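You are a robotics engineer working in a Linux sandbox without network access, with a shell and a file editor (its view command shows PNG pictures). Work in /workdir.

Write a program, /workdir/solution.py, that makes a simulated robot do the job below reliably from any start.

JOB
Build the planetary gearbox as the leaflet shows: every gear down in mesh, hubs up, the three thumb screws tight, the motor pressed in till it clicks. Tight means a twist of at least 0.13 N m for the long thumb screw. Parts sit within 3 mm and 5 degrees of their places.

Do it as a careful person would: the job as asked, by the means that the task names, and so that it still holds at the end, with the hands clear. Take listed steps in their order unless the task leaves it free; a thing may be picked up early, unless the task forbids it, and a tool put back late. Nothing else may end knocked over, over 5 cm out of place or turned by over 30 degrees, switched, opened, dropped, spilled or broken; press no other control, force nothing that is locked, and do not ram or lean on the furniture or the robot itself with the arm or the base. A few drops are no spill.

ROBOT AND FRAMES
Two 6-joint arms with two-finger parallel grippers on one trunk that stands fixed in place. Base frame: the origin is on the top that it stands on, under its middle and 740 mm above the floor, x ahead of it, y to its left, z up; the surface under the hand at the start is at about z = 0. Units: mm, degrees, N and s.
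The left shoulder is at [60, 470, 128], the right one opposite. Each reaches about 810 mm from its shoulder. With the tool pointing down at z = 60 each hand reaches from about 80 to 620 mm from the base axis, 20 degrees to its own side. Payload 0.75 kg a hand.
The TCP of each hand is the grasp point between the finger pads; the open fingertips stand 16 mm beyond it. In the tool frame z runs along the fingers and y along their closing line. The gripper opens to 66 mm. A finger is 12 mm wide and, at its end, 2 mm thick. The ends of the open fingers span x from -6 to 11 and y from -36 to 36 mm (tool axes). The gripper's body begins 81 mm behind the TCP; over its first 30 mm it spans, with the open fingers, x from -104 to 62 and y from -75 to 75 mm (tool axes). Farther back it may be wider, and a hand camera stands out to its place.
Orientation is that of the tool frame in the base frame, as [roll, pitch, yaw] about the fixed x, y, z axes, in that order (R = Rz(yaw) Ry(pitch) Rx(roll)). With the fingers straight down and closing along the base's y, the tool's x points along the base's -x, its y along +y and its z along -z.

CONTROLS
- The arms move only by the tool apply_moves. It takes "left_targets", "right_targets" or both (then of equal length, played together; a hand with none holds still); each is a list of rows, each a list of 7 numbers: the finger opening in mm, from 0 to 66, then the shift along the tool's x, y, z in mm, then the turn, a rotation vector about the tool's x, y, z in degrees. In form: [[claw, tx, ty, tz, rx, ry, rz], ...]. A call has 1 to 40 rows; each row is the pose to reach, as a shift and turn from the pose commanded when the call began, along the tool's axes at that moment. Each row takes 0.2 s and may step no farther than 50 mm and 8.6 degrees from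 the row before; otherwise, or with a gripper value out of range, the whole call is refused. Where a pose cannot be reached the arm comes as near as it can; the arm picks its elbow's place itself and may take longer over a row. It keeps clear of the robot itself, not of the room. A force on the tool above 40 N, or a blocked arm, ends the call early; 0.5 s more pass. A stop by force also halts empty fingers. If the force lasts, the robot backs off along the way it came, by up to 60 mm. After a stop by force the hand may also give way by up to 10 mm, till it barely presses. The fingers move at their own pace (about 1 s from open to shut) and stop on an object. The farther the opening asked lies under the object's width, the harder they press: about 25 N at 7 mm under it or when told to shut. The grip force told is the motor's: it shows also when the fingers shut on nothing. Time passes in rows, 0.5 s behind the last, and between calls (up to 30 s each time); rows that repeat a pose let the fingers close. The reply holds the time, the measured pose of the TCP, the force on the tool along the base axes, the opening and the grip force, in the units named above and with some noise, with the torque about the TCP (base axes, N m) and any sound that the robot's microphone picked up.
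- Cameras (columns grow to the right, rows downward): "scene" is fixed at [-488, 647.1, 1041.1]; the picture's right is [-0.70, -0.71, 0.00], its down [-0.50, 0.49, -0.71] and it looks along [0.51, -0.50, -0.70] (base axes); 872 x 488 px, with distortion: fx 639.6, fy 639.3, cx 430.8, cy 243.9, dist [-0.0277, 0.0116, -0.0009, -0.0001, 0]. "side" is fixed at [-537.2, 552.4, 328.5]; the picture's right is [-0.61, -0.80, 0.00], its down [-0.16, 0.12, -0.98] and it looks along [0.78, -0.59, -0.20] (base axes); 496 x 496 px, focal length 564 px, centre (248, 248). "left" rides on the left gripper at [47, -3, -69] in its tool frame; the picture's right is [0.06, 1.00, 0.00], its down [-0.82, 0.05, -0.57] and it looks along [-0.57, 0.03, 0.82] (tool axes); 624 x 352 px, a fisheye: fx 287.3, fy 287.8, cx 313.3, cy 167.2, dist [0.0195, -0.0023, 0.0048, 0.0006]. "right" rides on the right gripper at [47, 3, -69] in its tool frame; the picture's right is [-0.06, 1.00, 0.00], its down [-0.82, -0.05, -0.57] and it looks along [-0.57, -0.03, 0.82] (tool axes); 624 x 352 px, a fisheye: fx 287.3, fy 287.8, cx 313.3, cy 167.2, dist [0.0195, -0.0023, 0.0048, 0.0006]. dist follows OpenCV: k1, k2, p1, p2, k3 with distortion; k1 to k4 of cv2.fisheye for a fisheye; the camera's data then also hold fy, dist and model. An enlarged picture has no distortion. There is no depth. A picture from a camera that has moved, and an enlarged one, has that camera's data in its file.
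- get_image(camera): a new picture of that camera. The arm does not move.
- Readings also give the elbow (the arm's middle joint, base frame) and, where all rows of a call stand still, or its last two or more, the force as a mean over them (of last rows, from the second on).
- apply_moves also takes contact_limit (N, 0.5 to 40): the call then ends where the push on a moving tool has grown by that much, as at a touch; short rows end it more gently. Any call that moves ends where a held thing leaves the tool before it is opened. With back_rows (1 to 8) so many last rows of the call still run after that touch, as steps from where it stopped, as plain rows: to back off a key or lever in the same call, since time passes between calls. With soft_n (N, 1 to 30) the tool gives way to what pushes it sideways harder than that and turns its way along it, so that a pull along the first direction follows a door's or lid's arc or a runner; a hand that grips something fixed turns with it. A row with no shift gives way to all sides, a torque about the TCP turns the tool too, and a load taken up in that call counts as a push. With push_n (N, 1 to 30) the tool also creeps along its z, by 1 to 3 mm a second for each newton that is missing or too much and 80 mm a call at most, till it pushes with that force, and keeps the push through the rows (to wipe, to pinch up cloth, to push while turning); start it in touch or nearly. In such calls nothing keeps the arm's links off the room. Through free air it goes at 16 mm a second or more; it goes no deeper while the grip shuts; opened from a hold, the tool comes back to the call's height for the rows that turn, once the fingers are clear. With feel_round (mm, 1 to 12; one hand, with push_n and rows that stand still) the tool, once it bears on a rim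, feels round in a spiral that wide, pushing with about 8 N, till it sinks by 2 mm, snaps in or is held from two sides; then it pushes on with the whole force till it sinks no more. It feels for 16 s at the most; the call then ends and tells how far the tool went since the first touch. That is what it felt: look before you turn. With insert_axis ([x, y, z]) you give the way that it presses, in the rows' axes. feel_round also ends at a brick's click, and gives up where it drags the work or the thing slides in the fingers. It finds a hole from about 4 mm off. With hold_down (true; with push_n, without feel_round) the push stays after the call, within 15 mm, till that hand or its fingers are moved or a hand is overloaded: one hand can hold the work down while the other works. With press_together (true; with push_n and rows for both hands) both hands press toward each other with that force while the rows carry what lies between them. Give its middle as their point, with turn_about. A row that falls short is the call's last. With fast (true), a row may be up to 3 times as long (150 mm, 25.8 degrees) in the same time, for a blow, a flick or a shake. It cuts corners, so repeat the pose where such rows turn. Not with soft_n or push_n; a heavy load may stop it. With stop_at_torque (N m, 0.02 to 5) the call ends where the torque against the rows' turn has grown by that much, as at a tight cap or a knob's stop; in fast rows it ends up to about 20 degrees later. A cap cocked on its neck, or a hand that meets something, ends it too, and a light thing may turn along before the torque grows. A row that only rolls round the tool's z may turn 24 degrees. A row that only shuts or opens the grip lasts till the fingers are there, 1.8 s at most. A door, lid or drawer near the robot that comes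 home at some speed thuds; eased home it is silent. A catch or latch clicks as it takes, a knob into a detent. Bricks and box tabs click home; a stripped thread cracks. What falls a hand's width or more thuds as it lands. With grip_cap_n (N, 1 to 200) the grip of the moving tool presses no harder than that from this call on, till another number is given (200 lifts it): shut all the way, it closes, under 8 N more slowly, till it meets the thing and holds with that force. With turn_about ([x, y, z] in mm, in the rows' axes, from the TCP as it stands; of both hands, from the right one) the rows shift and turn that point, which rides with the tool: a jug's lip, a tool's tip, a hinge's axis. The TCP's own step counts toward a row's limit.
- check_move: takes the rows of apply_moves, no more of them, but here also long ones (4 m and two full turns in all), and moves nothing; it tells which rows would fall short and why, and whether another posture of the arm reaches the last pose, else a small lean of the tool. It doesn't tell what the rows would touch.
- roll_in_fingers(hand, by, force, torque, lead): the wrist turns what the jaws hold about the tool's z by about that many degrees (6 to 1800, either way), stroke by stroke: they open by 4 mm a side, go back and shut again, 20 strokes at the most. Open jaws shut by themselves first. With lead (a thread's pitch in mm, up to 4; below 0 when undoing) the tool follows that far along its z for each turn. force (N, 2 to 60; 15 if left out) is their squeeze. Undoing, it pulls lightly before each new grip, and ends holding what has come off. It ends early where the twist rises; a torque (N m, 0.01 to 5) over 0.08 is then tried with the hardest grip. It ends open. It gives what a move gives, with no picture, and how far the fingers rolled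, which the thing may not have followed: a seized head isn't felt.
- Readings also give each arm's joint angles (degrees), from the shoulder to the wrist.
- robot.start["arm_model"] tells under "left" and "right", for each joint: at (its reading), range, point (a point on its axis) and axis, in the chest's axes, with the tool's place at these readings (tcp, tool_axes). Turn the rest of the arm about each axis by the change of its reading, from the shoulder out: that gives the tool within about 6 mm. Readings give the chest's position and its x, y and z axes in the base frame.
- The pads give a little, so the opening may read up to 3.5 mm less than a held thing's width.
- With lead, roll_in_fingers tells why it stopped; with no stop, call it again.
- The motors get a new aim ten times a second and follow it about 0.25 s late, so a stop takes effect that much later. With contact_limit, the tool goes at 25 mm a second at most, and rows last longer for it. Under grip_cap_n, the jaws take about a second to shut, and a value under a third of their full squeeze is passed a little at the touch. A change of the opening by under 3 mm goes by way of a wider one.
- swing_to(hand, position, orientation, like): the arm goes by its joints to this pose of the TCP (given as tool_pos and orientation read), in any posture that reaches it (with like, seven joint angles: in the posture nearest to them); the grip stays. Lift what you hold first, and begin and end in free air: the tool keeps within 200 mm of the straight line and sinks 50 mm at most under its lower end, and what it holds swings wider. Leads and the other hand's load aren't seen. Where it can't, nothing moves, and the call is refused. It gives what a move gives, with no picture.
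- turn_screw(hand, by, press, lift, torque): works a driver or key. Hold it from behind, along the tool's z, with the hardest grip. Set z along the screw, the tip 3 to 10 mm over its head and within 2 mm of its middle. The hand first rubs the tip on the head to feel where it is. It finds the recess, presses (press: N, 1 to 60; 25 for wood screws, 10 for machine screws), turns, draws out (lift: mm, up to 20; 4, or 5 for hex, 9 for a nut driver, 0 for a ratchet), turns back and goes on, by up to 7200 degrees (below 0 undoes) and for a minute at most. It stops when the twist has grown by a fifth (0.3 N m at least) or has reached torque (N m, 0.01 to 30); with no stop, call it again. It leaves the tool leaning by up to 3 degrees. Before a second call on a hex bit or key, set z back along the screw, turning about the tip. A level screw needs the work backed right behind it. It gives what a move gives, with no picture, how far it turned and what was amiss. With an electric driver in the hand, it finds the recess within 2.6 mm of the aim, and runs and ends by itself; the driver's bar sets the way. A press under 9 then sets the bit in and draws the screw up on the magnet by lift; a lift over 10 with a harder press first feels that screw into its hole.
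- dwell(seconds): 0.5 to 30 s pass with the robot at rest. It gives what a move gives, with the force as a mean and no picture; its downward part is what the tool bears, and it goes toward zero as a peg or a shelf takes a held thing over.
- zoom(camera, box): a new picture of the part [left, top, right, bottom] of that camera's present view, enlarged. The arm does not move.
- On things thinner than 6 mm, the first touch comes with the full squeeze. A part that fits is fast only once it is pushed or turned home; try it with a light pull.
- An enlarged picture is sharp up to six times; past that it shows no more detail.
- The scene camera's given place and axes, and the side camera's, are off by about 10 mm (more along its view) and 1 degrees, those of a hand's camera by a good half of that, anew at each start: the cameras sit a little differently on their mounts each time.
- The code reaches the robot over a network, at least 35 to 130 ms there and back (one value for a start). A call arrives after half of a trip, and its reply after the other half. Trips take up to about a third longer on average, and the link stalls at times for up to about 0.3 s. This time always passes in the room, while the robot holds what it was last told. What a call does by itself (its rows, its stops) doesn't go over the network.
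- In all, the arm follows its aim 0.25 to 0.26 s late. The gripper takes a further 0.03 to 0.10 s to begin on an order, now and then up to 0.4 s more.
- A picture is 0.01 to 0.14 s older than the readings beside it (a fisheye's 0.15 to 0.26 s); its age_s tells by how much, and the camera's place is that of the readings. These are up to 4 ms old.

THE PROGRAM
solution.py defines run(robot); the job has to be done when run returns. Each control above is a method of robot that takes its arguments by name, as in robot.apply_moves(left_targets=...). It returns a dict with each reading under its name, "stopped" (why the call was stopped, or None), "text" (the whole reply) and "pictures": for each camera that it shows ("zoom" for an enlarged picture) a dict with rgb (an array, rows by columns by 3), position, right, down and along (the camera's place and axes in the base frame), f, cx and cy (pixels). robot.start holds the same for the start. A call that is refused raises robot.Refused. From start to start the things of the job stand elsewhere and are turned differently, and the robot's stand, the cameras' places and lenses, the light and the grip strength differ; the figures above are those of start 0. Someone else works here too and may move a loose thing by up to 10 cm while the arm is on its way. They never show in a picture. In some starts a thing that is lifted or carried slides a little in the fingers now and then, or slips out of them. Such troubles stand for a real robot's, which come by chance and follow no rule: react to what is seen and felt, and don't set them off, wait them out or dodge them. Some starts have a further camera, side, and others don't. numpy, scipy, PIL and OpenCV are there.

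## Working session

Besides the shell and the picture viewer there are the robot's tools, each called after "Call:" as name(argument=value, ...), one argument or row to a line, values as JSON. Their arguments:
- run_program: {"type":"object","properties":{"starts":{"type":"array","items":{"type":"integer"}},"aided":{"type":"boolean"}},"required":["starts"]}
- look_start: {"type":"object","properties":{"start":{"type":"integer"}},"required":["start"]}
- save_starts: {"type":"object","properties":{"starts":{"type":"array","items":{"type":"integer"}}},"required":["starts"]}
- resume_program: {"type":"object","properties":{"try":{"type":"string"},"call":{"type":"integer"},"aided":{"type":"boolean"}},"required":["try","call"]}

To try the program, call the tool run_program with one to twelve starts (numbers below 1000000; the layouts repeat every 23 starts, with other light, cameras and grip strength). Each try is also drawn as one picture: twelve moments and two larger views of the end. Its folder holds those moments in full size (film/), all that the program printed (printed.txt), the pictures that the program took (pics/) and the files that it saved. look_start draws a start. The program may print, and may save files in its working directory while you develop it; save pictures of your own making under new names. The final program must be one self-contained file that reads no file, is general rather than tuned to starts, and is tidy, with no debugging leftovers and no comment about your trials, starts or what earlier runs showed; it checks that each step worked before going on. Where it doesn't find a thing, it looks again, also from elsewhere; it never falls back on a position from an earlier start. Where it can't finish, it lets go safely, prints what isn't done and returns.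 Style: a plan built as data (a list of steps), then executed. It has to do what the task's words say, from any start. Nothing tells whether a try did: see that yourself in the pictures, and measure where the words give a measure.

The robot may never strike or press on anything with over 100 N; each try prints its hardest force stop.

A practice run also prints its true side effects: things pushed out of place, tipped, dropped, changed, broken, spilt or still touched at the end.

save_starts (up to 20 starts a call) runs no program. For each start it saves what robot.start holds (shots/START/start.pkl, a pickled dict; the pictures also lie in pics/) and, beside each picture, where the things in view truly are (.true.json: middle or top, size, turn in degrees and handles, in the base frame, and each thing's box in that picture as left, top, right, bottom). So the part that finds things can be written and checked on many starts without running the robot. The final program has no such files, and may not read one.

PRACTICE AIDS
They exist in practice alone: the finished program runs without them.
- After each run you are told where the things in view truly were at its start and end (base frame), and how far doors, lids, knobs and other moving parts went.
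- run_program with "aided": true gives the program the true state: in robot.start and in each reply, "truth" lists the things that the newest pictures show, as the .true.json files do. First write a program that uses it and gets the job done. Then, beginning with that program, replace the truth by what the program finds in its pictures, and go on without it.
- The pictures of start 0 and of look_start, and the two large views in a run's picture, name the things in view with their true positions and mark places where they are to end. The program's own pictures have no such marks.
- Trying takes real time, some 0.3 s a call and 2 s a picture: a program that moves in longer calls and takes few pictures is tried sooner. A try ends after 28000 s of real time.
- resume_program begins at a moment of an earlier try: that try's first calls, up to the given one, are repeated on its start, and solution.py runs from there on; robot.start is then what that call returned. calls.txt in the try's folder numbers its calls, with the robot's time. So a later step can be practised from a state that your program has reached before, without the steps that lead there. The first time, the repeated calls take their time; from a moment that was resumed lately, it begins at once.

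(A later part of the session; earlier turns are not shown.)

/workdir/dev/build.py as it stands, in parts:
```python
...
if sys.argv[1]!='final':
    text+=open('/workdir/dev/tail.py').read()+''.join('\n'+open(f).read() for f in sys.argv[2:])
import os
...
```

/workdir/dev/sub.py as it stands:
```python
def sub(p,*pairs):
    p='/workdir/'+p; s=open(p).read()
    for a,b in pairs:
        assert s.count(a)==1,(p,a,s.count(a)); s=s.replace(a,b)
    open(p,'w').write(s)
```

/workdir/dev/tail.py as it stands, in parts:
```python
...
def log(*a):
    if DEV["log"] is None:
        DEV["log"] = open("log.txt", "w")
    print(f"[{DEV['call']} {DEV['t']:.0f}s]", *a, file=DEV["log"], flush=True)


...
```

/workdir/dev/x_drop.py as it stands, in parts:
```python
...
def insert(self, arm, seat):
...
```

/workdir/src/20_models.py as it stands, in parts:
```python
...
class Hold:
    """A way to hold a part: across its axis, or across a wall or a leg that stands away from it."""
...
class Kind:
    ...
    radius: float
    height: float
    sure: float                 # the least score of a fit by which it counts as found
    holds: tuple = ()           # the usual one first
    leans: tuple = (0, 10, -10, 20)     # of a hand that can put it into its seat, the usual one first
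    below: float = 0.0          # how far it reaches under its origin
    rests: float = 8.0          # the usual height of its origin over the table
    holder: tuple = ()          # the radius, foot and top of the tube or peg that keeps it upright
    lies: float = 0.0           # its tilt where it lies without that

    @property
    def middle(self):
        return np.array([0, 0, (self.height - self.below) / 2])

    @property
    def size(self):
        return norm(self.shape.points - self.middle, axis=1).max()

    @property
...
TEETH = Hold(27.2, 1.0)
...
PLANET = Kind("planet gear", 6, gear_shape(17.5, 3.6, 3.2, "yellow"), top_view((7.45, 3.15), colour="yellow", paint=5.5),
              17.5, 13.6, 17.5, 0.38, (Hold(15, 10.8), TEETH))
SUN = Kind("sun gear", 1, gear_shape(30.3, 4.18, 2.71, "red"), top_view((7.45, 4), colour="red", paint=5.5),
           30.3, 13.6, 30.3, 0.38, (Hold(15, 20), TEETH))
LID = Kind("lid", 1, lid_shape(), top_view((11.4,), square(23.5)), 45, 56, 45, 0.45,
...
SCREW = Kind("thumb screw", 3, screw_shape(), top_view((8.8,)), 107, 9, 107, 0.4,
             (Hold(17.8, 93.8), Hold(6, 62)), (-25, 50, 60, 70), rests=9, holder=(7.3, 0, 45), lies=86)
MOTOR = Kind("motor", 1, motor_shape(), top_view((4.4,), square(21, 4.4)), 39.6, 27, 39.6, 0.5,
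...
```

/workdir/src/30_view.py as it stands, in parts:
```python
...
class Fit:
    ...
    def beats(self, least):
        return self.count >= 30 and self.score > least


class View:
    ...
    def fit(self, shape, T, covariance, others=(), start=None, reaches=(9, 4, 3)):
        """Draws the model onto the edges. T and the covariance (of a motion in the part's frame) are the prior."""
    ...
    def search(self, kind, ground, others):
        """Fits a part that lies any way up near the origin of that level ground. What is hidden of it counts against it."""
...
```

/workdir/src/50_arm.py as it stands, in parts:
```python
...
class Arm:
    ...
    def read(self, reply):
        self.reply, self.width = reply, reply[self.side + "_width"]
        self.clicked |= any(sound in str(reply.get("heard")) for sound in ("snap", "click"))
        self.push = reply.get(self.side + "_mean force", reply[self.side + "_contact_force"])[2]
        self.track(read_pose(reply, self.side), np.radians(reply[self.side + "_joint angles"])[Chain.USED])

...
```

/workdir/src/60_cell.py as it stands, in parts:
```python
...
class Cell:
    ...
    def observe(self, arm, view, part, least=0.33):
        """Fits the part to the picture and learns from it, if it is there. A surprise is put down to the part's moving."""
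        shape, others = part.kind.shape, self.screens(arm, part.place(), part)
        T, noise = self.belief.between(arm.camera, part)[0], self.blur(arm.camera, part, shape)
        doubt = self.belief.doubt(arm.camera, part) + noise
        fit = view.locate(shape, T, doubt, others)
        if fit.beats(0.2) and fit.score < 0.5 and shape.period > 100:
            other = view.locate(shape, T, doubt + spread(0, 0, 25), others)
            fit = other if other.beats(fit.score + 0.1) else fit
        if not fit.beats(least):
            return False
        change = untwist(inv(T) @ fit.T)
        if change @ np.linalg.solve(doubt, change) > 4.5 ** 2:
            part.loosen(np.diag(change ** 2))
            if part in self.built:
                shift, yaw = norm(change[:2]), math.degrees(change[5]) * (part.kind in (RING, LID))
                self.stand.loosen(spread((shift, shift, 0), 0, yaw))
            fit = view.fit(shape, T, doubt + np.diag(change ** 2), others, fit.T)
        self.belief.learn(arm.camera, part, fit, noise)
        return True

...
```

```bash
cd /workdir && python3 - <<'E'
import glob,re,collections
import numpy as np
d=collections.defaultdict(list)
for f in sorted(glob.glob('runs/02[3-9]_*/log.txt')):
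    L=open(f).read().split('\n')
    for i,l in enumerate(L[:-2]):
        m=re.search(r'fit ([a-z ]+): ([\d.]+) n(\d+)(?: paint ([\d.]+))?.*chi ([\d.]+) f(\d+)',l)
        if m:
            j=i+1
            while j<len(L)-1 and ('fit '+m[1]) in L[j]: j+=1
            w=L[j].split()
            ctx=w[2] if len(w)>2 else ''
            if ctx=='TROUBLE': ctx='T:'+w[4]
            if ctx in('resight','inspect','offset','see_screw','straddle','roll_to','T:inspect','T:resight','T:see_screw'):
                d[m[1],ctx].append((float(m[2]),j-i-1,f.split('/')[1],l.split()[0]))
B=[0,.2,.25,.28,.3,.33,.36,.4,.5,1.01]
print(B)
for k in sorted(d):
    s=np.array([x[0] for x in d[k]])
    print('%-34s'%(k,),np.histogram(s,B)[0])
for k in [('thumb screw','offset'),('thumb screw','inspect'),('thumb screw','resight')]:
  print(k,[x for x in d[k] if x[0]<.335][:20])
E
```

```text
[0, 0.2, 0.25, 0.28, 0.3, 0.33, 0.36, 0.4, 0.5, 1.01]
('bearing', 'T:resight')           [10  0  0  0  0  0  0  0  0]
('bearing', 'inspect')             [  0   0   0   0   0   0   0   0 147]
('bearing', 'offset')              [ 0  0  0  0  0  0  0  0 47]
('bearing', 'resight')             [  0   0   0   0   0   0   0   0 106]
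('blue carrier', 'T:inspect')      [ 0  0  5 10  0  0  0  0  0]
('blue carrier', 'inspect')        [  0   0   0   0   1   0   0   2 161]
('blue carrier', 'offset')         [ 0  0  0  0  0  0  0  0 45]
('blue carrier', 'resight')        [  0   0   0   0   1   9   5   2 156]
('green carrier', 'T:inspect')     [3 0 0 0 0 0 0 0 0]
('green carrier', 'T:resight')     [4 0 0 0 0 0 0 0 0]
('green carrier', 'inspect')       [  2   0   1   0   0   0   0   4 150]
('green carrier', 'offset')        [ 0  0  0  0  0  0  1  0 42]
('green carrier', 'resight')       [  0   0   0   0   0   0   0   0 144]
('lid', 'T:resight')               [8 0 0 0 0 0 0 0 0]
('lid', 'inspect')                 [  0   1   1   0   1   1   0  15 270]
('lid', 'offset')                  [ 1  0  0  0  1  0  0  0 43]
('lid', 'resight')                 [  1   1   0   0   0   0   1   4 153]
('motor', 'T:resight')             [37  0  4  0  2  1  0  0  0]
('motor', 'inspect')               [  0   0   1   1   0   0   0   5 127]
('motor', 'offset')                [ 0  0  0  0  1  0  1  1 56]
('motor', 'resight')               [  3   3   0   2   1   5   3   8 115]
('planet gear', 'T:inspect')       [4 2 0 0 9 3 0 0 0]
('planet gear', 'inspect')         [  0   0   0   0   4  32  48 314 437]
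('planet gear', 'offset')          [  0   0   0   0   0   0   0  37 225]
('planet gear', 'resight')         [  1   1   0   0   0   3  17 188 392]
('ring gear', 'T:resight')         [10  0  0  0  0  0  0  0  0]
('ring gear', 'inspect')           [  0   0   0   0   0   0   0   0 284]
('ring gear', 'offset')            [ 0  0  0  0  0  0  0  0 88]
('ring gear', 'resight')           [  1   0   0   0   0   0   0   0 208]
('stand', 'offset')                [ 43   0   1   0   5  22  37   5 676]
('stand', 'roll_to')               [  0   0   0   0   0   0   0   6 106]
('sun gear', 'T:resight')          [14  0  0  0  0  0  0  0  0]
('sun gear', 'inspect')            [  0   0   0   0   0   1   0  30 119]
('sun gear', 'offset')             [ 0  0  0  0  0  0  0  2 41]
('sun gear', 'resight')            [  2   0   0   0   0   1   0   9 118]
('thumb screw', 'T:inspect')       [0 1 1 0 1 0 0 0 0]
('thumb screw', 'T:resight')       [18  4  6  0  1  3  0  0  0]
('thumb screw', 'inspect')         [  9   2   2   1   1   2   6  67 303]
('thumb screw', 'offset')          [ 0  0  0  0  0  7 32 70  9]
('thumb screw', 'resight')         [  0   0   0   0   1   4  14 171 101]
('thumb screw', 'see_screw')       [  6   0   0   0   0   0   3  99 667]
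('thumb screw', 'offset') [(0.33, 0, '023_start10', '[467')]
('thumb screw', 'inspect') [(0.04, 1, '023_start11', '[421'), (0.05, 1, '023_start11', '[453'), (0.13, 1, '023_start16', '[426'), (0.15, 1, '023_start16', '[458'), (0.13, 1, '024_start25', '[486'), (0.02, 1, '024_start29', '[447'), (0.33, 0, '024_start31', '[455'), (0.1, 1, '024_start31', '[466'), (0.26, 1, '028_start100', '[572'), (0.22, 1, '028_start105', '[704'), (0.15, 1, '028_start106', '[580'), (0.06, 1, '028_start107', '[560'), (0.25, 1, '029_start112', '[488'), (0.22, 1, '029_start114', '[541'), (0.3, 1, '029_start114', '[623'), (0.28, 1, '029_start119', '[537')]
('thumb screw', 'resight') [(0.32, 1, '028_start108', '[703')]
```

```bash
cd /workdir && grep -n "0\.33" src/*.py dev/tail.py dev/x_*.py dev/mock.py; grep -n "observe\|def look\|\"look\"" dev/tail.py dev/mock.py dev/x_*.py
```

```text
src/20_models.py:18:COLOURS = {"blue": hue_band(218, 22, 0.45), "green": hue_band(130, 35, 0.33), "orange": hue_band(24, 11, 0.55),
src/30_view.py:31:        mix = np.float32([[0.33, 0.34, 0.33], [0.5, -0.5, 0], [0.25, 0.25, -0.5]])
src/60_cell.py:55:    def observe(self, arm, view, part, least=0.33):
src/60_cell.py:76:    def look(self, arm, part, margin=1.25, least=0.33):
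src/60_cell.py:98:            if any([self.observe(arm, view, part, 0.33 if shift < 5 else 0.4) for part in marks[::-1]]):
dev/tail.py:143:_observe = Cell.observe
dev/tail.py:144:def observe(self, arm, view, part, *a, **k):
dev/tail.py:145:    seen = _observe(self, arm, view, part, *a, **k)
dev/tail.py:151:Cell.observe = observe
```

```bash
cd /workdir && python3 - <<'E'
import sys
sys.path.insert(0,'/workdir/dev')
from sub import sub
sub('src/60_cell.py',
 ('def observe(self, arm, view, part, least=0.33):','def observe(self, arm, view, part, least=None):'),
 ('        if not fit.beats(least):\n            return False\n        change','        if not fit.beats(least or part.kind.least):\n            return False\n        change'),
 ('def look(self, arm, part, margin=1.25, least=0.33):','def look(self, arm, part, margin=1.25, least=None):'),
 ('0.33 if shift < 5 else 0.4)','None if shift < 5 else 0.4)'))
sub('src/20_models.py',
 ("    lies: float = 0.0           # its tilt where it lies without that\n",
  "    lies: float = 0.0           # its tilt where it lies without that\n    least: float = 0.33         # the score that is enough where it is expected\n"),
 ("17.5, 13.6, 17.5, 0.38, (Hold(15, 10.8), TEETH))","17.5, 13.6, 17.5, 0.38, (Hold(15, 10.8), TEETH), least=0.28)"),
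 ("30.3, 13.6, 30.3, 0.38, (Hold(15, 20), TEETH))","30.3, 13.6, 30.3, 0.38, (Hold(15, 20), TEETH), least=0.29)"),
 ("holder=(7.3, 0, 45), lies=86)","holder=(7.3, 0, 45), lies=86, least=0.31)"))
E
python3 dev/build.py dev dev/x_drop.py dev/x_steps.py && cat dev/x_steps.py | head -40 && (SEED=2 timeout 560 python3 dev/mock.py) 2>&1 | tail -3; cp -r src /tmp/src_bak_0115
```

```text
/workdir/solution.py 2224 lines
plain_run, plain_carry_out, plain_init = run, Builder.carry_out, Builder.__init__
FULL = list(PLAN)
def carry_out(cell, act, seat):
    index = next(i for i, step in enumerate(FULL) if step[1] is act and step[2] is seat)
    save_state(cell, index)
    log("=====", index, FULL[index][0], "real", round(time.time() - DEV["t0"]))
    try:
        return plain_carry_out(cell, act, seat)
    except Exception:
        log(traceback.format_exc())
        raise
Builder.carry_out = carry_out


def run(robot):
    DEV["t0"] = time.time()
    resume, first = globals().get("RESUME"), 0
    robot = Recorder(robot, int(resume.split("_")[-1][:-4]) if resume else 0)
    if resume:
        cell, first, _ = load_state(resume, robot)
        first = globals().get("FIRST", first)
        cell.__dict__.update(globals().get("PATCH", {}))
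        Builder.__init__ = lambda self, robot: self.__dict__.update(cell.__dict__)
    PLAN[:] = [step for i, step in enumerate(FULL) if first <= i < globals().get("LAST", 99) and i not in globals().get("SKIP", ())]
    try:
        plain_run(robot)
    finally:
        finish()
    log("END real", round(time.time() - DEV["t0"]))
    print("cpu", round(time.process_time()))
The gearbox is built.
cpu 21
ok
```

Call:
run_program(
  starts=[33,34,35,36,37,38,39,40,41,42,43,44],
)

```text
start 33: the program ran to its end; ended at 1428 s after 775 calls; force stops 0; side effects: none; picture: runs/030_start33/film.png
truly, at the start (base frame, mm): gearbox stand middle [181.0, 2.0, 20.0], turned -83.0 degrees; wide ball bearing middle [25.0, 140.0, 13.0], turned -90.0 degrees; blue planet carrier middle [45.0, 330.0, 33.0], turned -90.0 degrees; green planet carrier middle [45.0, 230.0, 29.0], turned -90.0 degrees; orange ring gear middle [180.0, 308.0, 23.0], turned -90.0 degrees; yellow planet gear middle [73.0, -132.0, 18.0], turned -90.0 degrees; yellow planet gear middle [73.0, -192.0, 18.0], turned -83.0 degrees; yellow planet gear middle [73.0, -252.0, 18.0], turned -76.0 degrees; orange ring gear middle [180.0, 172.0, 23.0], turned -90.0 degrees; yellow planet gear middle [13.0, -132.0, 18.0], turned -90.0 degrees; yellow planet gear middle [13.0, -192.0, 18.0], turned -83.0 degrees; yellow planet gear middle [13.0, -252.0, 18.0], turned -76.0 degrees; red sun gear middle [87.0, 140.0, 24.0], turned -90.0 degrees; grey gearbox lid middle [187.0, -168.0, 32.0], turned -90.0 degrees; long thumb screw middle [145.0, -348.0, 63.0], turned -90.0 degrees; long thumb screw middle [83.0, -348.0, 63.0], turned -90.0 degrees
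truly, at the end (base frame, mm): gearbox stand middle [180.0, 2.0, 20.0], turned -81.0 degrees; wide ball bearing middle [180.0, 2.0, 40.0], turned -79.0 degrees; blue planet carrier middle [180.0, 2.0, 42.0], turned -22.0 degrees; green planet carrier middle [180.0, 3.0, 71.0], turned -141.0 degrees; orange ring gear middle [187.0, 3.0, 70.0], turned -81.0 degrees; yellow planet gear middle [204.0, 6.0, 59.0], turned -81.0 degrees; yellow planet gear middle [165.0, 21.0, 84.0], turned -77.0 degrees; orange ring gear middle [187.0, 3.0, 45.0], turned -81.0 degrees; yellow planet gear middle [171.0, -20.0, 59.0], turned -110.0 degrees; yellow planet gear middle [204.0, 6.0, 84.0], turned -82.0 degrees; yellow planet gear middle [172.0, -19.0, 84.0], turned -81.0 degrees; red sun gear middle [180.0, 2.0, 91.0], turned -82.0 degrees; grey gearbox lid middle [190.0, 4.0, 103.0], turned -81.0 degrees; long thumb screw middle [228.0, 10.0, 79.0], turned -32.0 degrees; long thumb screw middle [150.0, 39.0, 79.0], turned -47.0 degrees; long thumb screw middle [163.0, -43.0, 79.0], turned -112.0 degrees
The gearbox is built.
cpu 146

start 34: the program ran to its end; ended at 1281 s after 680 calls; force stops 0; side effects: none; picture: runs/030_start34/film.png
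truly, at the start (base frame, mm): gearbox stand middle [157.0, 2.0, 20.0], turned -97.0 degrees; wide ball bearing middle [25.0, 140.0, 13.0], turned -90.0 degrees; blue planet carrier middle [45.0, 330.0, 33.0], turned -90.0 degrees; green planet carrier middle [45.0, 230.0, 29.0], turned -90.0 degrees; orange ring gear middle [180.0, 308.0, 23.0], turned -90.0 degrees; yellow planet gear middle [73.0, -132.0, 18.0], turned -90.0 degrees; yellow planet gear middle [73.0, -192.0, 18.0], turned -83.0 degrees; yellow planet gear middle [73.0, -252.0, 18.0], turned -76.0 degrees; orange ring gear middle [180.0, 172.0, 23.0], turned -90.0 degrees; yellow planet gear middle [13.0, -132.0, 18.0], turned -90.0 degrees; yellow planet gear middle [13.0, -192.0, 18.0], turned -83.0 degrees; yellow planet gear middle [13.0, -252.0, 18.0], turned -76.0 degrees; red sun gear middle [87.0, 140.0, 24.0], turned -90.0 degrees; grey gearbox lid middle [187.0, -168.0, 32.0], turned -90.0 degrees; long thumb screw middle [145.0, -348.0, 63.0], turned -90.0 degrees; long thumb screw middle [83.0, -348.0, 63.0], turned -90.0 degrees
truly, at the end (base frame, mm): gearbox stand middle [157.0, -2.0, 20.0], turned -99.0 degrees; wide ball bearing middle [157.0, -2.0, 40.0], turned -85.0 degrees; blue planet carrier middle [157.0, -2.0, 42.0], turned -39.0 degrees; green planet carrier middle [157.0, -2.0, 71.0], turned -38.0 degrees; orange ring gear middle [164.0, -3.0, 70.0], turned -99.0 degrees; yellow planet gear middle [148.0, 20.0, 59.0], turned -98.0 degrees; yellow planet gear middle [181.0, -6.0, 59.0], turned -68.0 degrees; yellow planet gear middle [142.0, -21.0, 84.0], turned -73.0 degrees; orange ring gear middle [164.0, -3.0, 45.0], turned -99.0 degrees; yellow planet gear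 middle [142.0, -21.0, 59.0], turned -102.0 degrees; yellow planet gear middle [148.0, 20.0, 84.0], turned -69.0 degrees; yellow planet gear middle [181.0, -5.0, 84.0], turned -70.0 degrees; red sun gear middle [157.0, -2.0, 91.0], turned -95.0 degrees; grey gearbox lid middle [167.0, -3.0, 103.0], turned -99.0 degrees; long thumb screw middle [204.0, -9.0, 79.0], turned -37.0 degrees; long thumb screw middle [140.0, 43.0, 79.0], turned -48.0 degrees
The gearbox is built.
cpu 157

start 35: the program ran to its end; ended at 1442 s after 738 calls; force stops 0; side effects: none; picture: runs/030_start35/film.png
truly, at the start (base frame, mm): gearbox stand middle [156.0, -8.0, 20.0], turned -94.0 degrees; wide ball bearing middle [75.0, 140.0, 13.0], turned -90.0 degrees; blue planet carrier middle [95.0, 330.0, 33.0], turned -90.0 degrees; green planet carrier middle [95.0, 230.0, 29.0], turned -90.0 degrees; orange ring gear middle [230.0, 308.0, 23.0], turned -90.0 degrees; yellow planet gear middle [123.0, -132.0, 18.0], turned -90.0 degrees; yellow planet gear middle [123.0, -192.0, 18.0], turned -83.0 degrees; yellow planet gear middle [123.0, -252.0, 18.0], turned -76.0 degrees; orange ring gear middle [230.0, 172.0, 23.0], turned -90.0 degrees; yellow planet gear middle [63.0, -132.0, 18.0], turned -90.0 degrees; yellow planet gear middle [63.0, -192.0, 18.0], turned -83.0 degrees; yellow planet gear middle [63.0, -252.0, 18.0], turned -76.0 degrees; red sun gear middle [137.0, 140.0, 24.0], turned -90.0 degrees; grey gearbox lid middle [237.0, -168.0, 32.0], turned -90.0 degrees; long thumb screw middle [195.0, -348.0, 63.0], turned -90.0 degrees; long thumb screw middle [133.0, -348.0, 63.0], turned -90.0 degrees
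truly, at the end (base frame, mm): gearbox stand middle [158.0, -12.0, 20.0], turned -97.0 degrees; wide ball bearing middle [158.0, -11.0, 40.0], turned -82.0 degrees; blue planet carrier middle [158.0, -11.0, 42.0], turned -38.0 degrees; green planet carrier middle [158.0, -11.0, 71.0], turned -40.0 degrees; orange ring gear middle [164.0, -12.0, 70.0], turned -97.0 degrees; yellow planet gear middle [149.0, 11.0, 59.0], turned -95.0 degrees; yellow planet gear middle [181.0, -15.0, 59.0], turned -96.0 degrees; yellow planet gear middle [143.0, -29.0, 84.0], turned -93.0 degrees; orange ring gear middle [164.0, -12.0, 45.0], turned -97.0 degrees; yellow planet gear middle [143.0, -30.0, 59.0], turned -95.0 degrees; yellow planet gear middle [149.0, 11.0, 84.0], turned -92.0 degrees; yellow planet gear middle [181.0, -15.0, 84.0], turned -93.0 degrees; red sun gear middle [158.0, -11.0, 91.0], turned -106.0 degrees; grey gearbox lid middle [167.0, -12.0, 103.0], turned -97.0 degrees; long thumb screw middle [139.0, 33.0, 79.0], turned -52.0 degrees; long thumb screw middle [205.0, -18.0, 79.0], turned -40.0 degrees
The gearbox is built.
cpu 265

start 36: the program ran to its end; ended at 1209 s after 657 calls; force stops 0; side effects: none; picture: runs/030_start36/film.png
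truly, at the start (base frame, mm): gearbox stand middle [163.0, -2.0, 20.0], turned -87.0 degrees; wide ball bearing middle [75.0, 140.0, 13.0], turned -90.0 degrees; blue planet carrier middle [95.0, 330.0, 33.0], turned -90.0 degrees; green planet carrier middle [95.0, 230.0, 29.0], turned -90.0 degrees; orange ring gear middle [230.0, 308.0, 23.0], turned -90.0 degrees; yellow planet gear middle [125.0, -139.0, 18.0], turned -94.0 degrees; yellow planet gear middle [121.0, -199.0, 18.0], turned -87.0 degrees; yellow planet gear middle [117.0, -259.0, 18.0], turned -80.0 degrees; orange ring gear middle [230.0, 172.0, 23.0], turned -90.0 degrees; yellow planet gear middle [65.0, -136.0, 18.0], turned -94.0 degrees; yellow planet gear middle [61.0, -195.0, 18.0], turned -87.0 degrees; yellow planet gear middle [57.0, -255.0, 18.0], turned -80.0 degrees; red sun gear middle [137.0, 140.0, 24.0], turned -90.0 degrees; grey gearbox lid middle [236.0, -183.0, 32.0], turned -94.0 degrees; long thumb screw middle [183.0, -360.0, 63.0], turned -94.0 degrees; long thumb screw middle [121.0, -356.0, 63.0], turned -94.0 degrees
truly, at the end (base frame, mm): gearbox stand middle [162.0, 1.0, 20.0], turned -87.0 degrees; wide ball bearing middle [162.0, 1.0, 40.0], turned -86.0 degrees; blue planet carrier middle [162.0, 1.0, 42.0], turned -28.0 degrees; green planet carrier middle [162.0, 1.0, 71.0], turned -31.0 degrees; orange ring gear middle [169.0, 1.0, 70.0], turned -87.0 degrees; yellow planet gear middle [149.0, 21.0, 59.0], turned -85.0 degrees; yellow planet gear middle [185.0, 2.0, 59.0], turned -87.0 degrees; yellow planet gear middle [150.0, -20.0, 84.0], turned -81.0 degrees; orange ring gear middle [169.0, 1.0, 45.0], turned -87.0 degrees; yellow planet gear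 middle [150.0, -20.0, 59.0], turned -86.0 degrees; yellow planet gear middle [150.0, 22.0, 84.0], turned -110.0 degrees; yellow planet gear middle [186.0, 1.0, 84.0], turned -79.0 degrees; red sun gear middle [162.0, 1.0, 91.0], turned -73.0 degrees; grey gearbox lid middle [172.0, 2.0, 103.0], turned -87.0 degrees; long thumb screw middle [136.0, 41.0, 79.0], turned -60.0 degrees; long thumb screw middle [210.0, 4.0, 79.0], turned -43.0 degrees
The gearbox is built.
cpu 157

start 37: the program ran to its end; ended at 1182 s after 640 calls; force stops 0; side effects: none; picture: runs/030_start37/film.png
truly, at the start (base frame, mm): gearbox stand middle [152.0, -1.0, 20.0], turned -82.0 degrees; wide ball bearing middle [75.0, 140.0, 13.0], turned -90.0 degrees; blue planet carrier middle [95.0, 330.0, 33.0], turned -90.0 degrees; green planet carrier middle [95.0, 230.0, 29.0], turned -90.0 degrees; orange ring gear middle [230.0, 308.0, 23.0], turned -90.0 degrees; yellow planet gear middle [128.0, -138.0, 18.0], turned -92.0 degrees; yellow planet gear middle [126.0, -198.0, 18.0], turned -85.0 degrees; yellow planet gear middle [124.0, -258.0, 18.0], turned -78.0 degrees; orange ring gear middle [230.0, 172.0, 23.0], turned -90.0 degrees; yellow planet gear middle [68.0, -136.0, 18.0], turned -92.0 degrees; yellow planet gear middle [66.0, -196.0, 18.0], turned -85.0 degrees; yellow planet gear middle [64.0, -256.0, 18.0], turned -78.0 degrees; red sun gear middle [137.0, 140.0, 24.0], turned -90.0 degrees; grey gearbox lid middle [241.0, -178.0, 32.0], turned -92.0 degrees; long thumb screw middle [193.0, -356.0, 63.0], turned -92.0 degrees; long thumb screw middle [131.0, -354.0, 63.0], turned -92.0 degrees
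truly, at the end (base frame, mm): gearbox stand middle [152.0, -1.0, 20.0], turned -81.0 degrees; wide ball bearing middle [152.0, -1.0, 40.0], turned -82.0 degrees; blue planet carrier middle [152.0, -1.0, 42.0], turned -23.0 degrees; green planet carrier middle [152.0, -1.0, 71.0], turned -22.0 degrees; orange ring gear middle [159.0, -1.0, 70.0], turned -82.0 degrees; yellow planet gear middle [137.0, 17.0, 59.0], turned -81.0 degrees; yellow planet gear middle [176.0, 2.0, 59.0], turned -81.0 degrees; yellow planet gear middle [143.0, -23.0, 84.0], turned -79.0 degrees; orange ring gear middle [159.0, 0.0, 45.0], turned -82.0 degrees; yellow planet gear middle [143.0, -24.0, 59.0], turned -80.0 degrees; yellow planet gear middle [138.0, 17.0, 84.0], turned -80.0 degrees; yellow planet gear middle [176.0, 2.0, 84.0], turned -81.0 degrees; red sun gear middle [152.0, -1.0, 91.0], turned -83.0 degrees; grey gearbox lid middle [162.0, 0.0, 103.0], turned -82.0 degrees; long thumb screw middle [122.0, 36.0, 79.0], turned -49.0 degrees; long thumb screw middle [200.0, 6.0, 79.0], turned -26.0 degrees
The gearbox is built.
cpu 153

start 38: the program ran to its end; ended at 1363 s after 746 calls; force stops 0; side effects: none; picture: runs/030_start38/film.png
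truly, at the start (base frame, mm): gearbox stand middle [134.0, 4.0, 20.0], turned -84.0 degrees; wide ball bearing middle [25.0, 140.0, 13.0], turned -90.0 degrees; blue planet carrier middle [45.0, 330.0, 33.0], turned -90.0 degrees; green planet carrier middle [45.0, 230.0, 29.0], turned -90.0 degrees; orange ring gear middle [180.0, 308.0, 23.0], turned -90.0 degrees; yellow planet gear middle [73.0, -132.0, 18.0], turned -90.0 degrees; yellow planet gear middle [73.0, -192.0, 18.0], turned -83.0 degrees; yellow planet gear middle [73.0, -252.0, 18.0], turned -76.0 degrees; orange ring gear middle [180.0, 172.0, 23.0], turned -90.0 degrees; yellow planet gear middle [13.0, -132.0, 18.0], turned -90.0 degrees; yellow planet gear middle [13.0, -192.0, 18.0], turned -83.0 degrees; yellow planet gear middle [13.0, -252.0, 18.0], turned -76.0 degrees; red sun gear middle [87.0, 140.0, 24.0], turned -90.0 degrees; grey gearbox lid middle [187.0, -168.0, 32.0], turned -90.0 degrees; long thumb screw middle [145.0, -348.0, 63.0], turned -90.0 degrees; long thumb screw middle [83.0, -348.0, 63.0], turned -90.0 degrees
truly, at the end (base frame, mm): gearbox stand middle [133.0, 6.0, 20.0], turned -84.0 degrees; wide ball bearing middle [133.0, 6.0, 40.0], turned -82.0 degrees; blue planet carrier middle [133.0, 6.0, 42.0], turned -24.0 degrees; green planet carrier middle [133.0, 6.0, 71.0], turned -145.0 degrees; orange ring gear middle [139.0, 7.0, 70.0], turned -84.0 degrees; yellow planet gear middle [156.0, 8.0, 59.0], turned -83.0 degrees; yellow planet gear middle [119.0, 25.0, 84.0], turned -81.0 degrees; orange ring gear middle [140.0, 7.0, 45.0], turned -84.0 degrees; yellow planet gear middle [123.0, -16.0, 59.0], turned -115.0 degrees; yellow planet gear middle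 [157.0, 8.0, 84.0], turned -79.0 degrees; yellow planet gear middle [123.0, -16.0, 84.0], turned -85.0 degrees; red sun gear middle [133.0, 6.0, 91.0], turned -90.0 degrees; grey gearbox lid middle [142.0, 7.0, 103.0], turned -84.0 degrees; long thumb screw middle [180.0, 11.0, 79.0], turned -42.0 degrees; long thumb screw middle [105.0, 45.0, 79.0], turned -56.0 degrees; long thumb screw middle [113.0, -38.0, 79.0], turned -123.0 degrees
The gearbox is built.
cpu 143

start 39: the program ran to its end; ended at 1317 s after 723 calls; force stops 0; side effects: none; picture: runs/030_start39/film.png
truly, at the start (base frame, mm): gearbox stand middle [145.0, 0.0, 20.0], turned -90.0 degrees; wide ball bearing middle [25.0, 140.0, 13.0], turned -90.0 degrees; blue planet carrier middle [45.0, 330.0, 33.0], turned -90.0 degrees; green planet carrier middle [45.0, 230.0, 29.0], turned -90.0 degrees; orange ring gear middle [180.0, 308.0, 23.0], turned -90.0 degrees; yellow planet gear middle [70.0, -136.0, 18.0], turned -88.0 degrees; yellow planet gear middle [72.0, -196.0, 18.0], turned -81.0 degrees; yellow planet gear middle [75.0, -256.0, 18.0], turned -74.0 degrees; orange ring gear middle [180.0, 172.0, 23.0], turned -90.0 degrees; yellow planet gear middle [10.0, -138.0, 18.0], turned -88.0 degrees; yellow planet gear middle [13.0, -198.0, 18.0], turned -81.0 degrees; yellow planet gear middle [15.0, -258.0, 18.0], turned -74.0 degrees; red sun gear middle [87.0, 140.0, 24.0], turned -90.0 degrees; grey gearbox lid middle [185.0, -168.0, 32.0], turned -88.0 degrees; long thumb screw middle [150.0, -349.0, 63.0], turned -88.0 degrees; long thumb screw middle [88.0, -351.0, 63.0], turned -88.0 degrees
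truly, at the end (base frame, mm): gearbox stand middle [145.0, 1.0, 20.0], turned -92.0 degrees; wide ball bearing middle [145.0, 1.0, 40.0], turned -92.0 degrees; blue planet carrier middle [145.0, 1.0, 42.0], turned -35.0 degrees; green planet carrier middle [145.0, 1.0, 71.0], turned -45.0 degrees; orange ring gear middle [152.0, 1.0, 70.0], turned -92.0 degrees; yellow planet gear middle [135.0, 23.0, 59.0], turned -85.0 degrees; yellow planet gear middle [169.0, -1.0, 59.0], turned -88.0 degrees; yellow planet gear middle [128.0, -15.0, 84.0], turned -66.0 degrees; orange ring gear middle [152.0, 1.0, 45.0], turned -92.0 degrees; yellow planet gear middle [131.0, -18.0, 59.0], turned -87.0 degrees; yellow planet gear middle [139.0, 25.0, 84.0], turned -65.0 degrees; yellow planet gear middle [168.0, -5.0, 84.0], turned -68.0 degrees; red sun gear middle [145.0, 1.0, 91.0], turned -83.0 degrees; grey gearbox lid middle [155.0, 1.0, 103.0], turned -92.0 degrees; long thumb screw middle [193.0, -1.0, 79.0], turned -51.0 degrees; long thumb screw middle [123.0, 43.0, 79.0], turned -18.0 degrees
The gearbox is built.
cpu 145

start 40: the program ran to its end; ended at 1180 s after 658 calls; force stops 0; side effects: none; picture: runs/030_start40/film.png
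truly, at the start (base frame, mm): gearbox stand middle [157.0, 8.0, 20.0], turned -93.0 degrees; wide ball bearing middle [25.0, 140.0, 13.0], turned -90.0 degrees; blue planet carrier middle [45.0, 330.0, 33.0], turned -90.0 degrees; green planet carrier middle [45.0, 230.0, 29.0], turned -90.0 degrees; orange ring gear middle [180.0, 308.0, 23.0], turned -90.0 degrees; yellow planet gear middle [70.0, -143.0, 18.0], turned -87.0 degrees; yellow planet gear middle [73.0, -202.0, 18.0], turned -81.0 degrees; yellow planet gear middle [76.0, -261.0, 18.0], turned -74.0 degrees; orange ring gear middle [180.0, 172.0, 23.0], turned -90.0 degrees; yellow planet gear middle [10.0, -146.0, 18.0], turned -87.0 degrees; yellow planet gear middle [13.0, -206.0, 18.0], turned -80.0 degrees; yellow planet gear middle [16.0, -265.0, 18.0], turned -73.0 degrees; red sun gear middle [87.0, 140.0, 24.0], turned -90.0 degrees; grey gearbox lid middle [187.0, -172.0, 32.0], turned -88.0 degrees; long thumb screw middle [151.0, -350.0, 63.0], turned -88.0 degrees; long thumb screw middle [89.0, -351.0, 63.0], turned -87.0 degrees
truly, at the end (base frame, mm): gearbox stand middle [156.0, 8.0, 20.0], turned -92.0 degrees; wide ball bearing middle [156.0, 8.0, 40.0], turned -78.0 degrees; blue planet carrier middle [156.0, 8.0, 42.0], turned -35.0 degrees; green planet carrier middle [156.0, 8.0, 71.0], turned -42.0 degrees; orange ring gear middle [163.0, 8.0, 70.0], turned -92.0 degrees; yellow planet gear middle [179.0, 6.0, 59.0], turned -88.0 degrees; yellow planet gear middle [140.0, -9.0, 84.0], turned -104.0 degrees; orange ring gear middle [163.0, 8.0, 45.0], turned -92.0 degrees; yellow planet gear middle [142.0, -12.0, 59.0], turned -88.0 degrees; yellow planet gear middle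 [148.0, 31.0, 84.0], turned -73.0 degrees; yellow planet gear middle [179.0, 3.0, 84.0], turned -103.0 degrees; red sun gear middle [156.0, 8.0, 91.0], turned -71.0 degrees; grey gearbox lid middle [166.0, 8.0, 103.0], turned -92.0 degrees; long thumb screw middle [204.0, 6.0, 79.0], turned -43.0 degrees; long thumb screw middle [134.0, 51.0, 79.0], turned -50.0 degrees; long thumb screw middle [130.0, -32.0, 79.0], turned -114.0 degrees
The gearbox is built.
cpu 168

start 41: the program ran to its end; ended at 1942 s after 1063 calls; force stops 0; side effects: none; picture: runs/030_start41/film.png
truly, at the start (base frame, mm): gearbox stand middle [136.0, -12.0, 20.0], turned -90.0 degrees; wide ball bearing middle [25.0, 140.0, 13.0], turned -90.0 degrees; blue planet carrier middle [45.0, 330.0, 33.0], turned -90.0 degrees; green planet carrier middle [45.0, 230.0, 29.0], turned -90.0 degrees; orange ring gear middle [180.0, 308.0, 23.0], turned -90.0 degrees; yellow planet gear middle [74.0, -143.0, 18.0], turned -91.0 degrees; yellow planet gear middle [73.0, -203.0, 18.0], turned -84.0 degrees; yellow planet gear middle [73.0, -263.0, 18.0], turned -77.0 degrees; orange ring gear middle [180.0, 172.0, 23.0], turned -90.0 degrees; yellow planet gear middle [14.0, -142.0, 18.0], turned -90.0 degrees; yellow planet gear middle [13.0, -202.0, 18.0], turned -83.0 degrees; yellow planet gear middle [13.0, -262.0, 18.0], turned -76.0 degrees; red sun gear middle [87.0, 140.0, 24.0], turned -90.0 degrees; grey gearbox lid middle [187.0, -179.0, 32.0], turned -91.0 degrees; long thumb screw middle [144.0, -358.0, 63.0], turned -92.0 degrees; long thumb screw middle [81.0, -356.0, 63.0], turned -90.0 degrees
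truly, at the end (base frame, mm): gearbox stand middle [136.0, -13.0, 20.0], turned -91.0 degrees; wide ball bearing middle [135.0, -13.0, 40.0], turned -88.0 degrees; blue planet carrier middle [135.0, -12.0, 42.0], turned -28.0 degrees; green planet carrier middle [136.0, -12.0, 71.0], turned -18.0 degrees; orange ring gear middle [142.0, -12.0, 70.0], turned -91.0 degrees; yellow planet gear middle [123.0, 8.0, 59.0], turned -96.0 degrees; yellow planet gear middle [159.0, -12.0, 59.0], turned -98.0 degrees; yellow planet gear middle [128.0, -35.0, 84.0], turned -56.0 degrees; orange ring gear middle [142.0, -13.0, 45.0], turned -91.0 degrees; yellow planet gear middle [124.0, -34.0, 59.0], turned -96.0 degrees; yellow planet gear middle [120.0, 6.0, 84.0], turned -84.0 degrees; yellow planet gear middle [156.0, -23.0, 84.0], turned -130.0 degrees; red sun gear middle [136.0, -12.0, 91.0], turned -74.0 degrees; grey gearbox lid middle [145.0, -12.0, 103.0], turned -91.0 degrees; long thumb screw middle [184.0, -14.0, 79.0], turned -36.0 degrees; long thumb screw middle [112.0, 29.0, 79.0], turned -62.0 degrees
The gearbox is built.
cpu 299

start 42: the program ran to its end; ended at 1219 s after 714 calls; force stops 0; side effects: none; picture: runs/030_start42/film.png
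truly, at the start (base frame, mm): gearbox stand middle [148.0, -2.0, 20.0], turned -97.0 degrees; wide ball bearing middle [25.0, 140.0, 13.0], turned -90.0 degrees; blue planet carrier middle [45.0, 330.0, 33.0], turned -90.0 degrees; green planet carrier middle [45.0, 230.0, 29.0], turned -90.0 degrees; orange ring gear middle [180.0, 308.0, 23.0], turned -90.0 degrees; yellow planet gear middle [77.0, -141.0, 18.0], turned -93.0 degrees; yellow planet gear middle [74.0, -201.0, 18.0], turned -86.0 degrees; yellow planet gear middle [72.0, -261.0, 18.0], turned -79.0 degrees; orange ring gear middle [180.0, 172.0, 23.0], turned -90.0 degrees; yellow planet gear middle [17.0, -138.0, 18.0], turned -93.0 degrees; yellow planet gear middle [14.0, -198.0, 18.0], turned -86.0 degrees; yellow planet gear middle [12.0, -258.0, 18.0], turned -79.0 degrees; red sun gear middle [87.0, 140.0, 24.0], turned -90.0 degrees; grey gearbox lid middle [189.0, -183.0, 32.0], turned -93.0 degrees; long thumb screw middle [139.0, -360.0, 63.0], turned -93.0 degrees; long thumb screw middle [77.0, -357.0, 63.0], turned -93.0 degrees
truly, at the end (base frame, mm): gearbox stand middle [148.0, -3.0, 20.0], turned -97.0 degrees; wide ball bearing middle [148.0, -3.0, 40.0], turned -81.0 degrees; blue planet carrier middle [148.0, -2.0, 42.0], turned -38.0 degrees; green planet carrier middle [148.0, -3.0, 71.0], turned -43.0 degrees; orange ring gear middle [154.0, -4.0, 70.0], turned -97.0 degrees; yellow planet gear middle [171.0, -6.0, 59.0], turned -95.0 degrees; yellow planet gear middle [133.0, -21.0, 59.0], turned -65.0 degrees; yellow planet gear middle [131.0, -20.0, 84.0], turned -85.0 degrees; orange ring gear middle [154.0, -3.0, 45.0], turned -97.0 degrees; yellow planet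 gear middle [139.0, 20.0, 59.0], turned -95.0 degrees; yellow planet gear middle [141.0, 20.0, 84.0], turned -84.0 degrees; yellow planet gear middle [171.0, -8.0, 84.0], turned -85.0 degrees; red sun gear middle [148.0, -2.0, 91.0], turned -94.0 degrees; grey gearbox lid middle [157.0, -4.0, 103.0], turned -97.0 degrees; long thumb screw middle [196.0, -8.0, 79.0], turned -45.0 degrees; long thumb screw middle [129.0, 41.0, 79.0], turned -54.0 degrees
The gearbox is built.
cpu 156

start 43: the program ran to its end; ended at 1203 s after 660 calls; force stops 0; side effects: none; picture: runs/030_start43/film.png
truly, at the start (base frame, mm): gearbox stand middle [153.0, -5.0, 20.0], turned -84.0 degrees; wide ball bearing middle [25.0, 140.0, 13.0], turned -90.0 degrees; blue planet carrier middle [45.0, 330.0, 33.0], turned -90.0 degrees; green planet carrier middle [45.0, 230.0, 29.0], turned -90.0 degrees; orange ring gear middle [180.0, 308.0, 23.0], turned -90.0 degrees; yellow planet gear middle [73.0, -132.0, 18.0], turned -90.0 degrees; yellow planet gear middle [73.0, -192.0, 18.0], turned -83.0 degrees; yellow planet gear middle [73.0, -252.0, 18.0], turned -76.0 degrees; orange ring gear middle [180.0, 172.0, 23.0], turned -90.0 degrees; yellow planet gear middle [13.0, -132.0, 18.0], turned -90.0 degrees; yellow planet gear middle [13.0, -192.0, 18.0], turned -83.0 degrees; yellow planet gear middle [13.0, -252.0, 18.0], turned -76.0 degrees; red sun gear middle [87.0, 140.0, 24.0], turned -90.0 degrees; grey gearbox lid middle [187.0, -168.0, 32.0], turned -90.0 degrees; long thumb screw middle [145.0, -348.0, 63.0], turned -90.0 degrees; long thumb screw middle [83.0, -348.0, 63.0], turned -90.0 degrees
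truly, at the end (base frame, mm): gearbox stand middle [154.0, -6.0, 20.0], turned -85.0 degrees; wide ball bearing middle [154.0, -6.0, 40.0], turned -84.0 degrees; blue planet carrier middle [154.0, -7.0, 42.0], turned -25.0 degrees; green planet carrier middle [154.0, -6.0, 71.0], turned -25.0 degrees; orange ring gear middle [161.0, -5.0, 70.0], turned -85.0 degrees; yellow planet gear middle [140.0, 13.0, 59.0], turned -84.0 degrees; yellow planet gear middle [178.0, -4.0, 59.0], turned -84.0 degrees; yellow planet gear middle [144.0, -28.0, 84.0], turned -86.0 degrees; orange ring gear middle [161.0, -5.0, 45.0], turned -85.0 degrees; yellow planet gear middle [144.0, -28.0, 59.0], turned -86.0 degrees; yellow planet gear middle [140.0, 13.0, 84.0], turned -85.0 degrees; yellow planet gear middle [178.0, -4.0, 84.0], turned -85.0 degrees; red sun gear middle [154.0, -6.0, 91.0], turned -83.0 degrees; grey gearbox lid middle [164.0, -5.0, 103.0], turned -85.0 degrees; long thumb screw middle [202.0, -2.0, 79.0], turned -108.0 degrees; long thumb screw middle [127.0, 33.0, 79.0], turned -55.0 degrees
The gearbox is built.
cpu 171

start 44: the program ran to its end; ended at 1289 s after 708 calls; force stops 0; side effects: none; picture: runs/030_start44/film.png
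truly, at the start (base frame, mm): gearbox stand middle [157.0, 0.0, 20.0], turned -87.0 degrees; wide ball bearing middle [25.0, 140.0, 13.0], turned -90.0 degrees; blue planet carrier middle [45.0, 330.0, 33.0], turned -90.0 degrees; green planet carrier middle [45.0, 230.0, 29.0], turned -90.0 degrees; orange ring gear middle [180.0, 308.0, 23.0], turned -90.0 degrees; yellow planet gear middle [73.0, -142.0, 18.0], turned -88.0 degrees; yellow planet gear middle [75.0, -202.0, 18.0], turned -81.0 degrees; yellow planet gear middle [77.0, -262.0, 18.0], turned -75.0 degrees; orange ring gear middle [180.0, 172.0, 23.0], turned -90.0 degrees; yellow planet gear middle [13.0, -145.0, 18.0], turned -88.0 degrees; yellow planet gear middle [15.0, -204.0, 18.0], turned -82.0 degrees; yellow planet gear middle [17.0, -264.0, 18.0], turned -75.0 degrees; red sun gear middle [87.0, 140.0, 24.0], turned -90.0 degrees; grey gearbox lid middle [189.0, -174.0, 32.0], turned -89.0 degrees; long thumb screw middle [151.0, -352.0, 63.0], turned -90.0 degrees; long thumb screw middle [89.0, -353.0, 63.0], turned -89.0 degrees
truly, at the end (base frame, mm): gearbox stand middle [161.0, -8.0, 20.0], turned -92.0 degrees; wide ball bearing middle [161.0, -8.0, 40.0], turned -97.0 degrees; blue planet carrier middle [161.0, -8.0, 42.0], turned -36.0 degrees; green planet carrier middle [161.0, -8.0, 71.0], turned -45.0 degrees; orange ring gear middle [168.0, -8.0, 70.0], turned -92.0 degrees; yellow planet gear middle [151.0, 14.0, 59.0], turned -86.0 degrees; yellow planet gear middle [185.0, -11.0, 59.0], turned -86.0 degrees; yellow planet gear middle [144.0, -25.0, 84.0], turned -129.0 degrees; orange ring gear middle [168.0, -8.0, 45.0], turned -92.0 degrees; yellow planet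 gear middle [147.0, -28.0, 59.0], turned -87.0 degrees; yellow planet gear middle [155.0, 15.0, 84.0], turned -65.0 degrees; yellow planet gear middle [184.0, -14.0, 84.0], turned -128.0 degrees; red sun gear middle [161.0, -8.0, 91.0], turned -84.0 degrees; grey gearbox lid middle [171.0, -8.0, 103.0], turned -92.0 degrees; long thumb screw middle [209.0, -10.0, 79.0], turned -45.0 degrees; long thumb screw middle [139.0, 34.0, 79.0], turned -65.0 degrees
The gearbox is built.
cpu 147
```

```bash
cd /workdir; for r in runs/030_*; do echo "== $r"; grep "TROUBLE\|sits False\|set down" $r/log.txt | cut -c1-140; done; cat dev/tsum.py | head -30; python3 dev/tsum.py 030
```

```text
== runs/030_start33
[681 1246s]   TROUBLE in arrive : the right hand has met something
== runs/030_start34
[265 471s]   TROUBLE in travel : the left arm did not get through: stopped in row 17 (left hand): the held thing left the tool; the commande
== runs/030_start35
[361 615s]   TROUBLE in resight : the sun gear is no longer where it was
[634 1172s]   TROUBLE in travel : the right arm did not get through: stopped in row 18 (right hand): the held thing left the tool; the comma
[700 1369s]   set down at [ 153.09 -213.16   31.24] yaw 0.5 tilt [ -0.4  -89.33] tilt 89 lean 40 cpu 252
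== runs/030_start36
[272 469s]   TROUBLE in resight : the planet gear is no longer where it was
== runs/030_start37
== runs/030_start38
== runs/030_start39
== runs/030_start40
== runs/030_start41
[365 625s]   sits False
[389 657s]   sits False
[411 684s]   TROUBLE in inspect : the planet gear is not to be seen in the fingers
[417 700s]   set down at [  79.   -230.23   10.53] yaw -30.1 tilt [ 0.7  -0.07] tilt 1 lean 0 cpu 128
[449 755s]   TROUBLE in inspect : the planet gear is not to be seen in the fingers
[456 773s]   set down at [  78.04 -230.04   10.38] yaw -59.9 tilt [ 0.44 -0.07] tilt 0 lean 0 cpu 141
[513 871s]   TROUBLE in insert : the planet gear does not go in
[521 888s]   set down at [  75.86 -231.93   10.05] yaw 117.5 tilt [0.61 0.38] tilt 1 lean 16 cpu 162
[590 1002s]   TROUBLE in insert : the planet gear does not go in
[596 1018s]   set down at [  76.38 -231.75    9.85] yaw -141.3 tilt [1.1  0.95] tilt 1 lean 20 cpu 189
[628 1072s]   TROUBLE in inspect : the planet gear is not to be seen in the fingers
[635 1090s]   set down at [  78.3  -230.72   10.56] yaw 59.9 tilt [-0.33 -0.25] tilt 0 lean 0 cpu 202
[667 1144s]   TROUBLE in inspect : the planet gear is not to be seen in the fingers
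[673 1159s]   set down at [  77.97 -230.52   10.5 ] yaw -120.4 tilt [0.14 0.47] tilt 0 lean 0 cpu 214
[708 1217s]   TROUBLE in inspect : the planet gear is not to be seen in the fingers
[714 1234s]   set down at [  77.48 -230.54   10.36] yaw 45.1 tilt [-0.   -0.67] tilt 1 lean 0 cpu 229
[747 1292s]   TROUBLE in inspect : the planet gear is not to be seen in the fingers
[754 1310s]   set down at [  78.29 -230.63   10.36] yaw -165.0 tilt [0.1 0.2] tilt 0 lean 0 cpu 244
== runs/030_start42
[116 212s]   TROUBLE in pick : the left arm did not get through: stopped in row 8 (left hand): the held thing left the tool; the commanded p
== runs/030_start43
== runs/030_start44
import sys,glob,re
for f in sorted(glob.glob(f'/workdir/runs/{sys.argv[1]}_start*/log.txt'),key=lambda f:int(f.split('start')[1].split('/')[0])):
    out=None
    for l in list(open(f))+['===== END']:
        n=l.split()[0][1:] if l.strip() else ''
        if '===== ' in l:
            if out: print(out)
            out=f"s{f.split('start')[1].split('/')[0]} [{n}] {l.split('TUMBLE')[1].split()[0]}:" if 'TUMBLE' in l else None
        elif out:
            if 'DROP' in l: out+=f' DROP@{n}'
            elif 'admit' in l and 'DROP' in out: m=re.search(r'admit (\w+).*missing (\d).*tilt (\d+) span',l); out+=f' +{m[1][:3]}{m[3]}' if m and m[2]=='0' else ' (no)'
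            elif 'set down at' in l and 'RESULT' not in out and 'GOOD' not in out: m=re.search(r'tilt (\d+) lean (\d+)',l); out+=f' down{m[1]}/{m[2]}'
            elif 'TROUBLE' in l:
                t=' !'+l.split('TROUBLE in')[1].split()[0]+('-force' if 'force' in l else '')
                if not out.endswith(t): out+=t
            elif 'RESULT' in l: out+=' => '+('GOOD '+l.split()[-1] if 'good' in l else 'BAD '+l.strip()[-22:])
```

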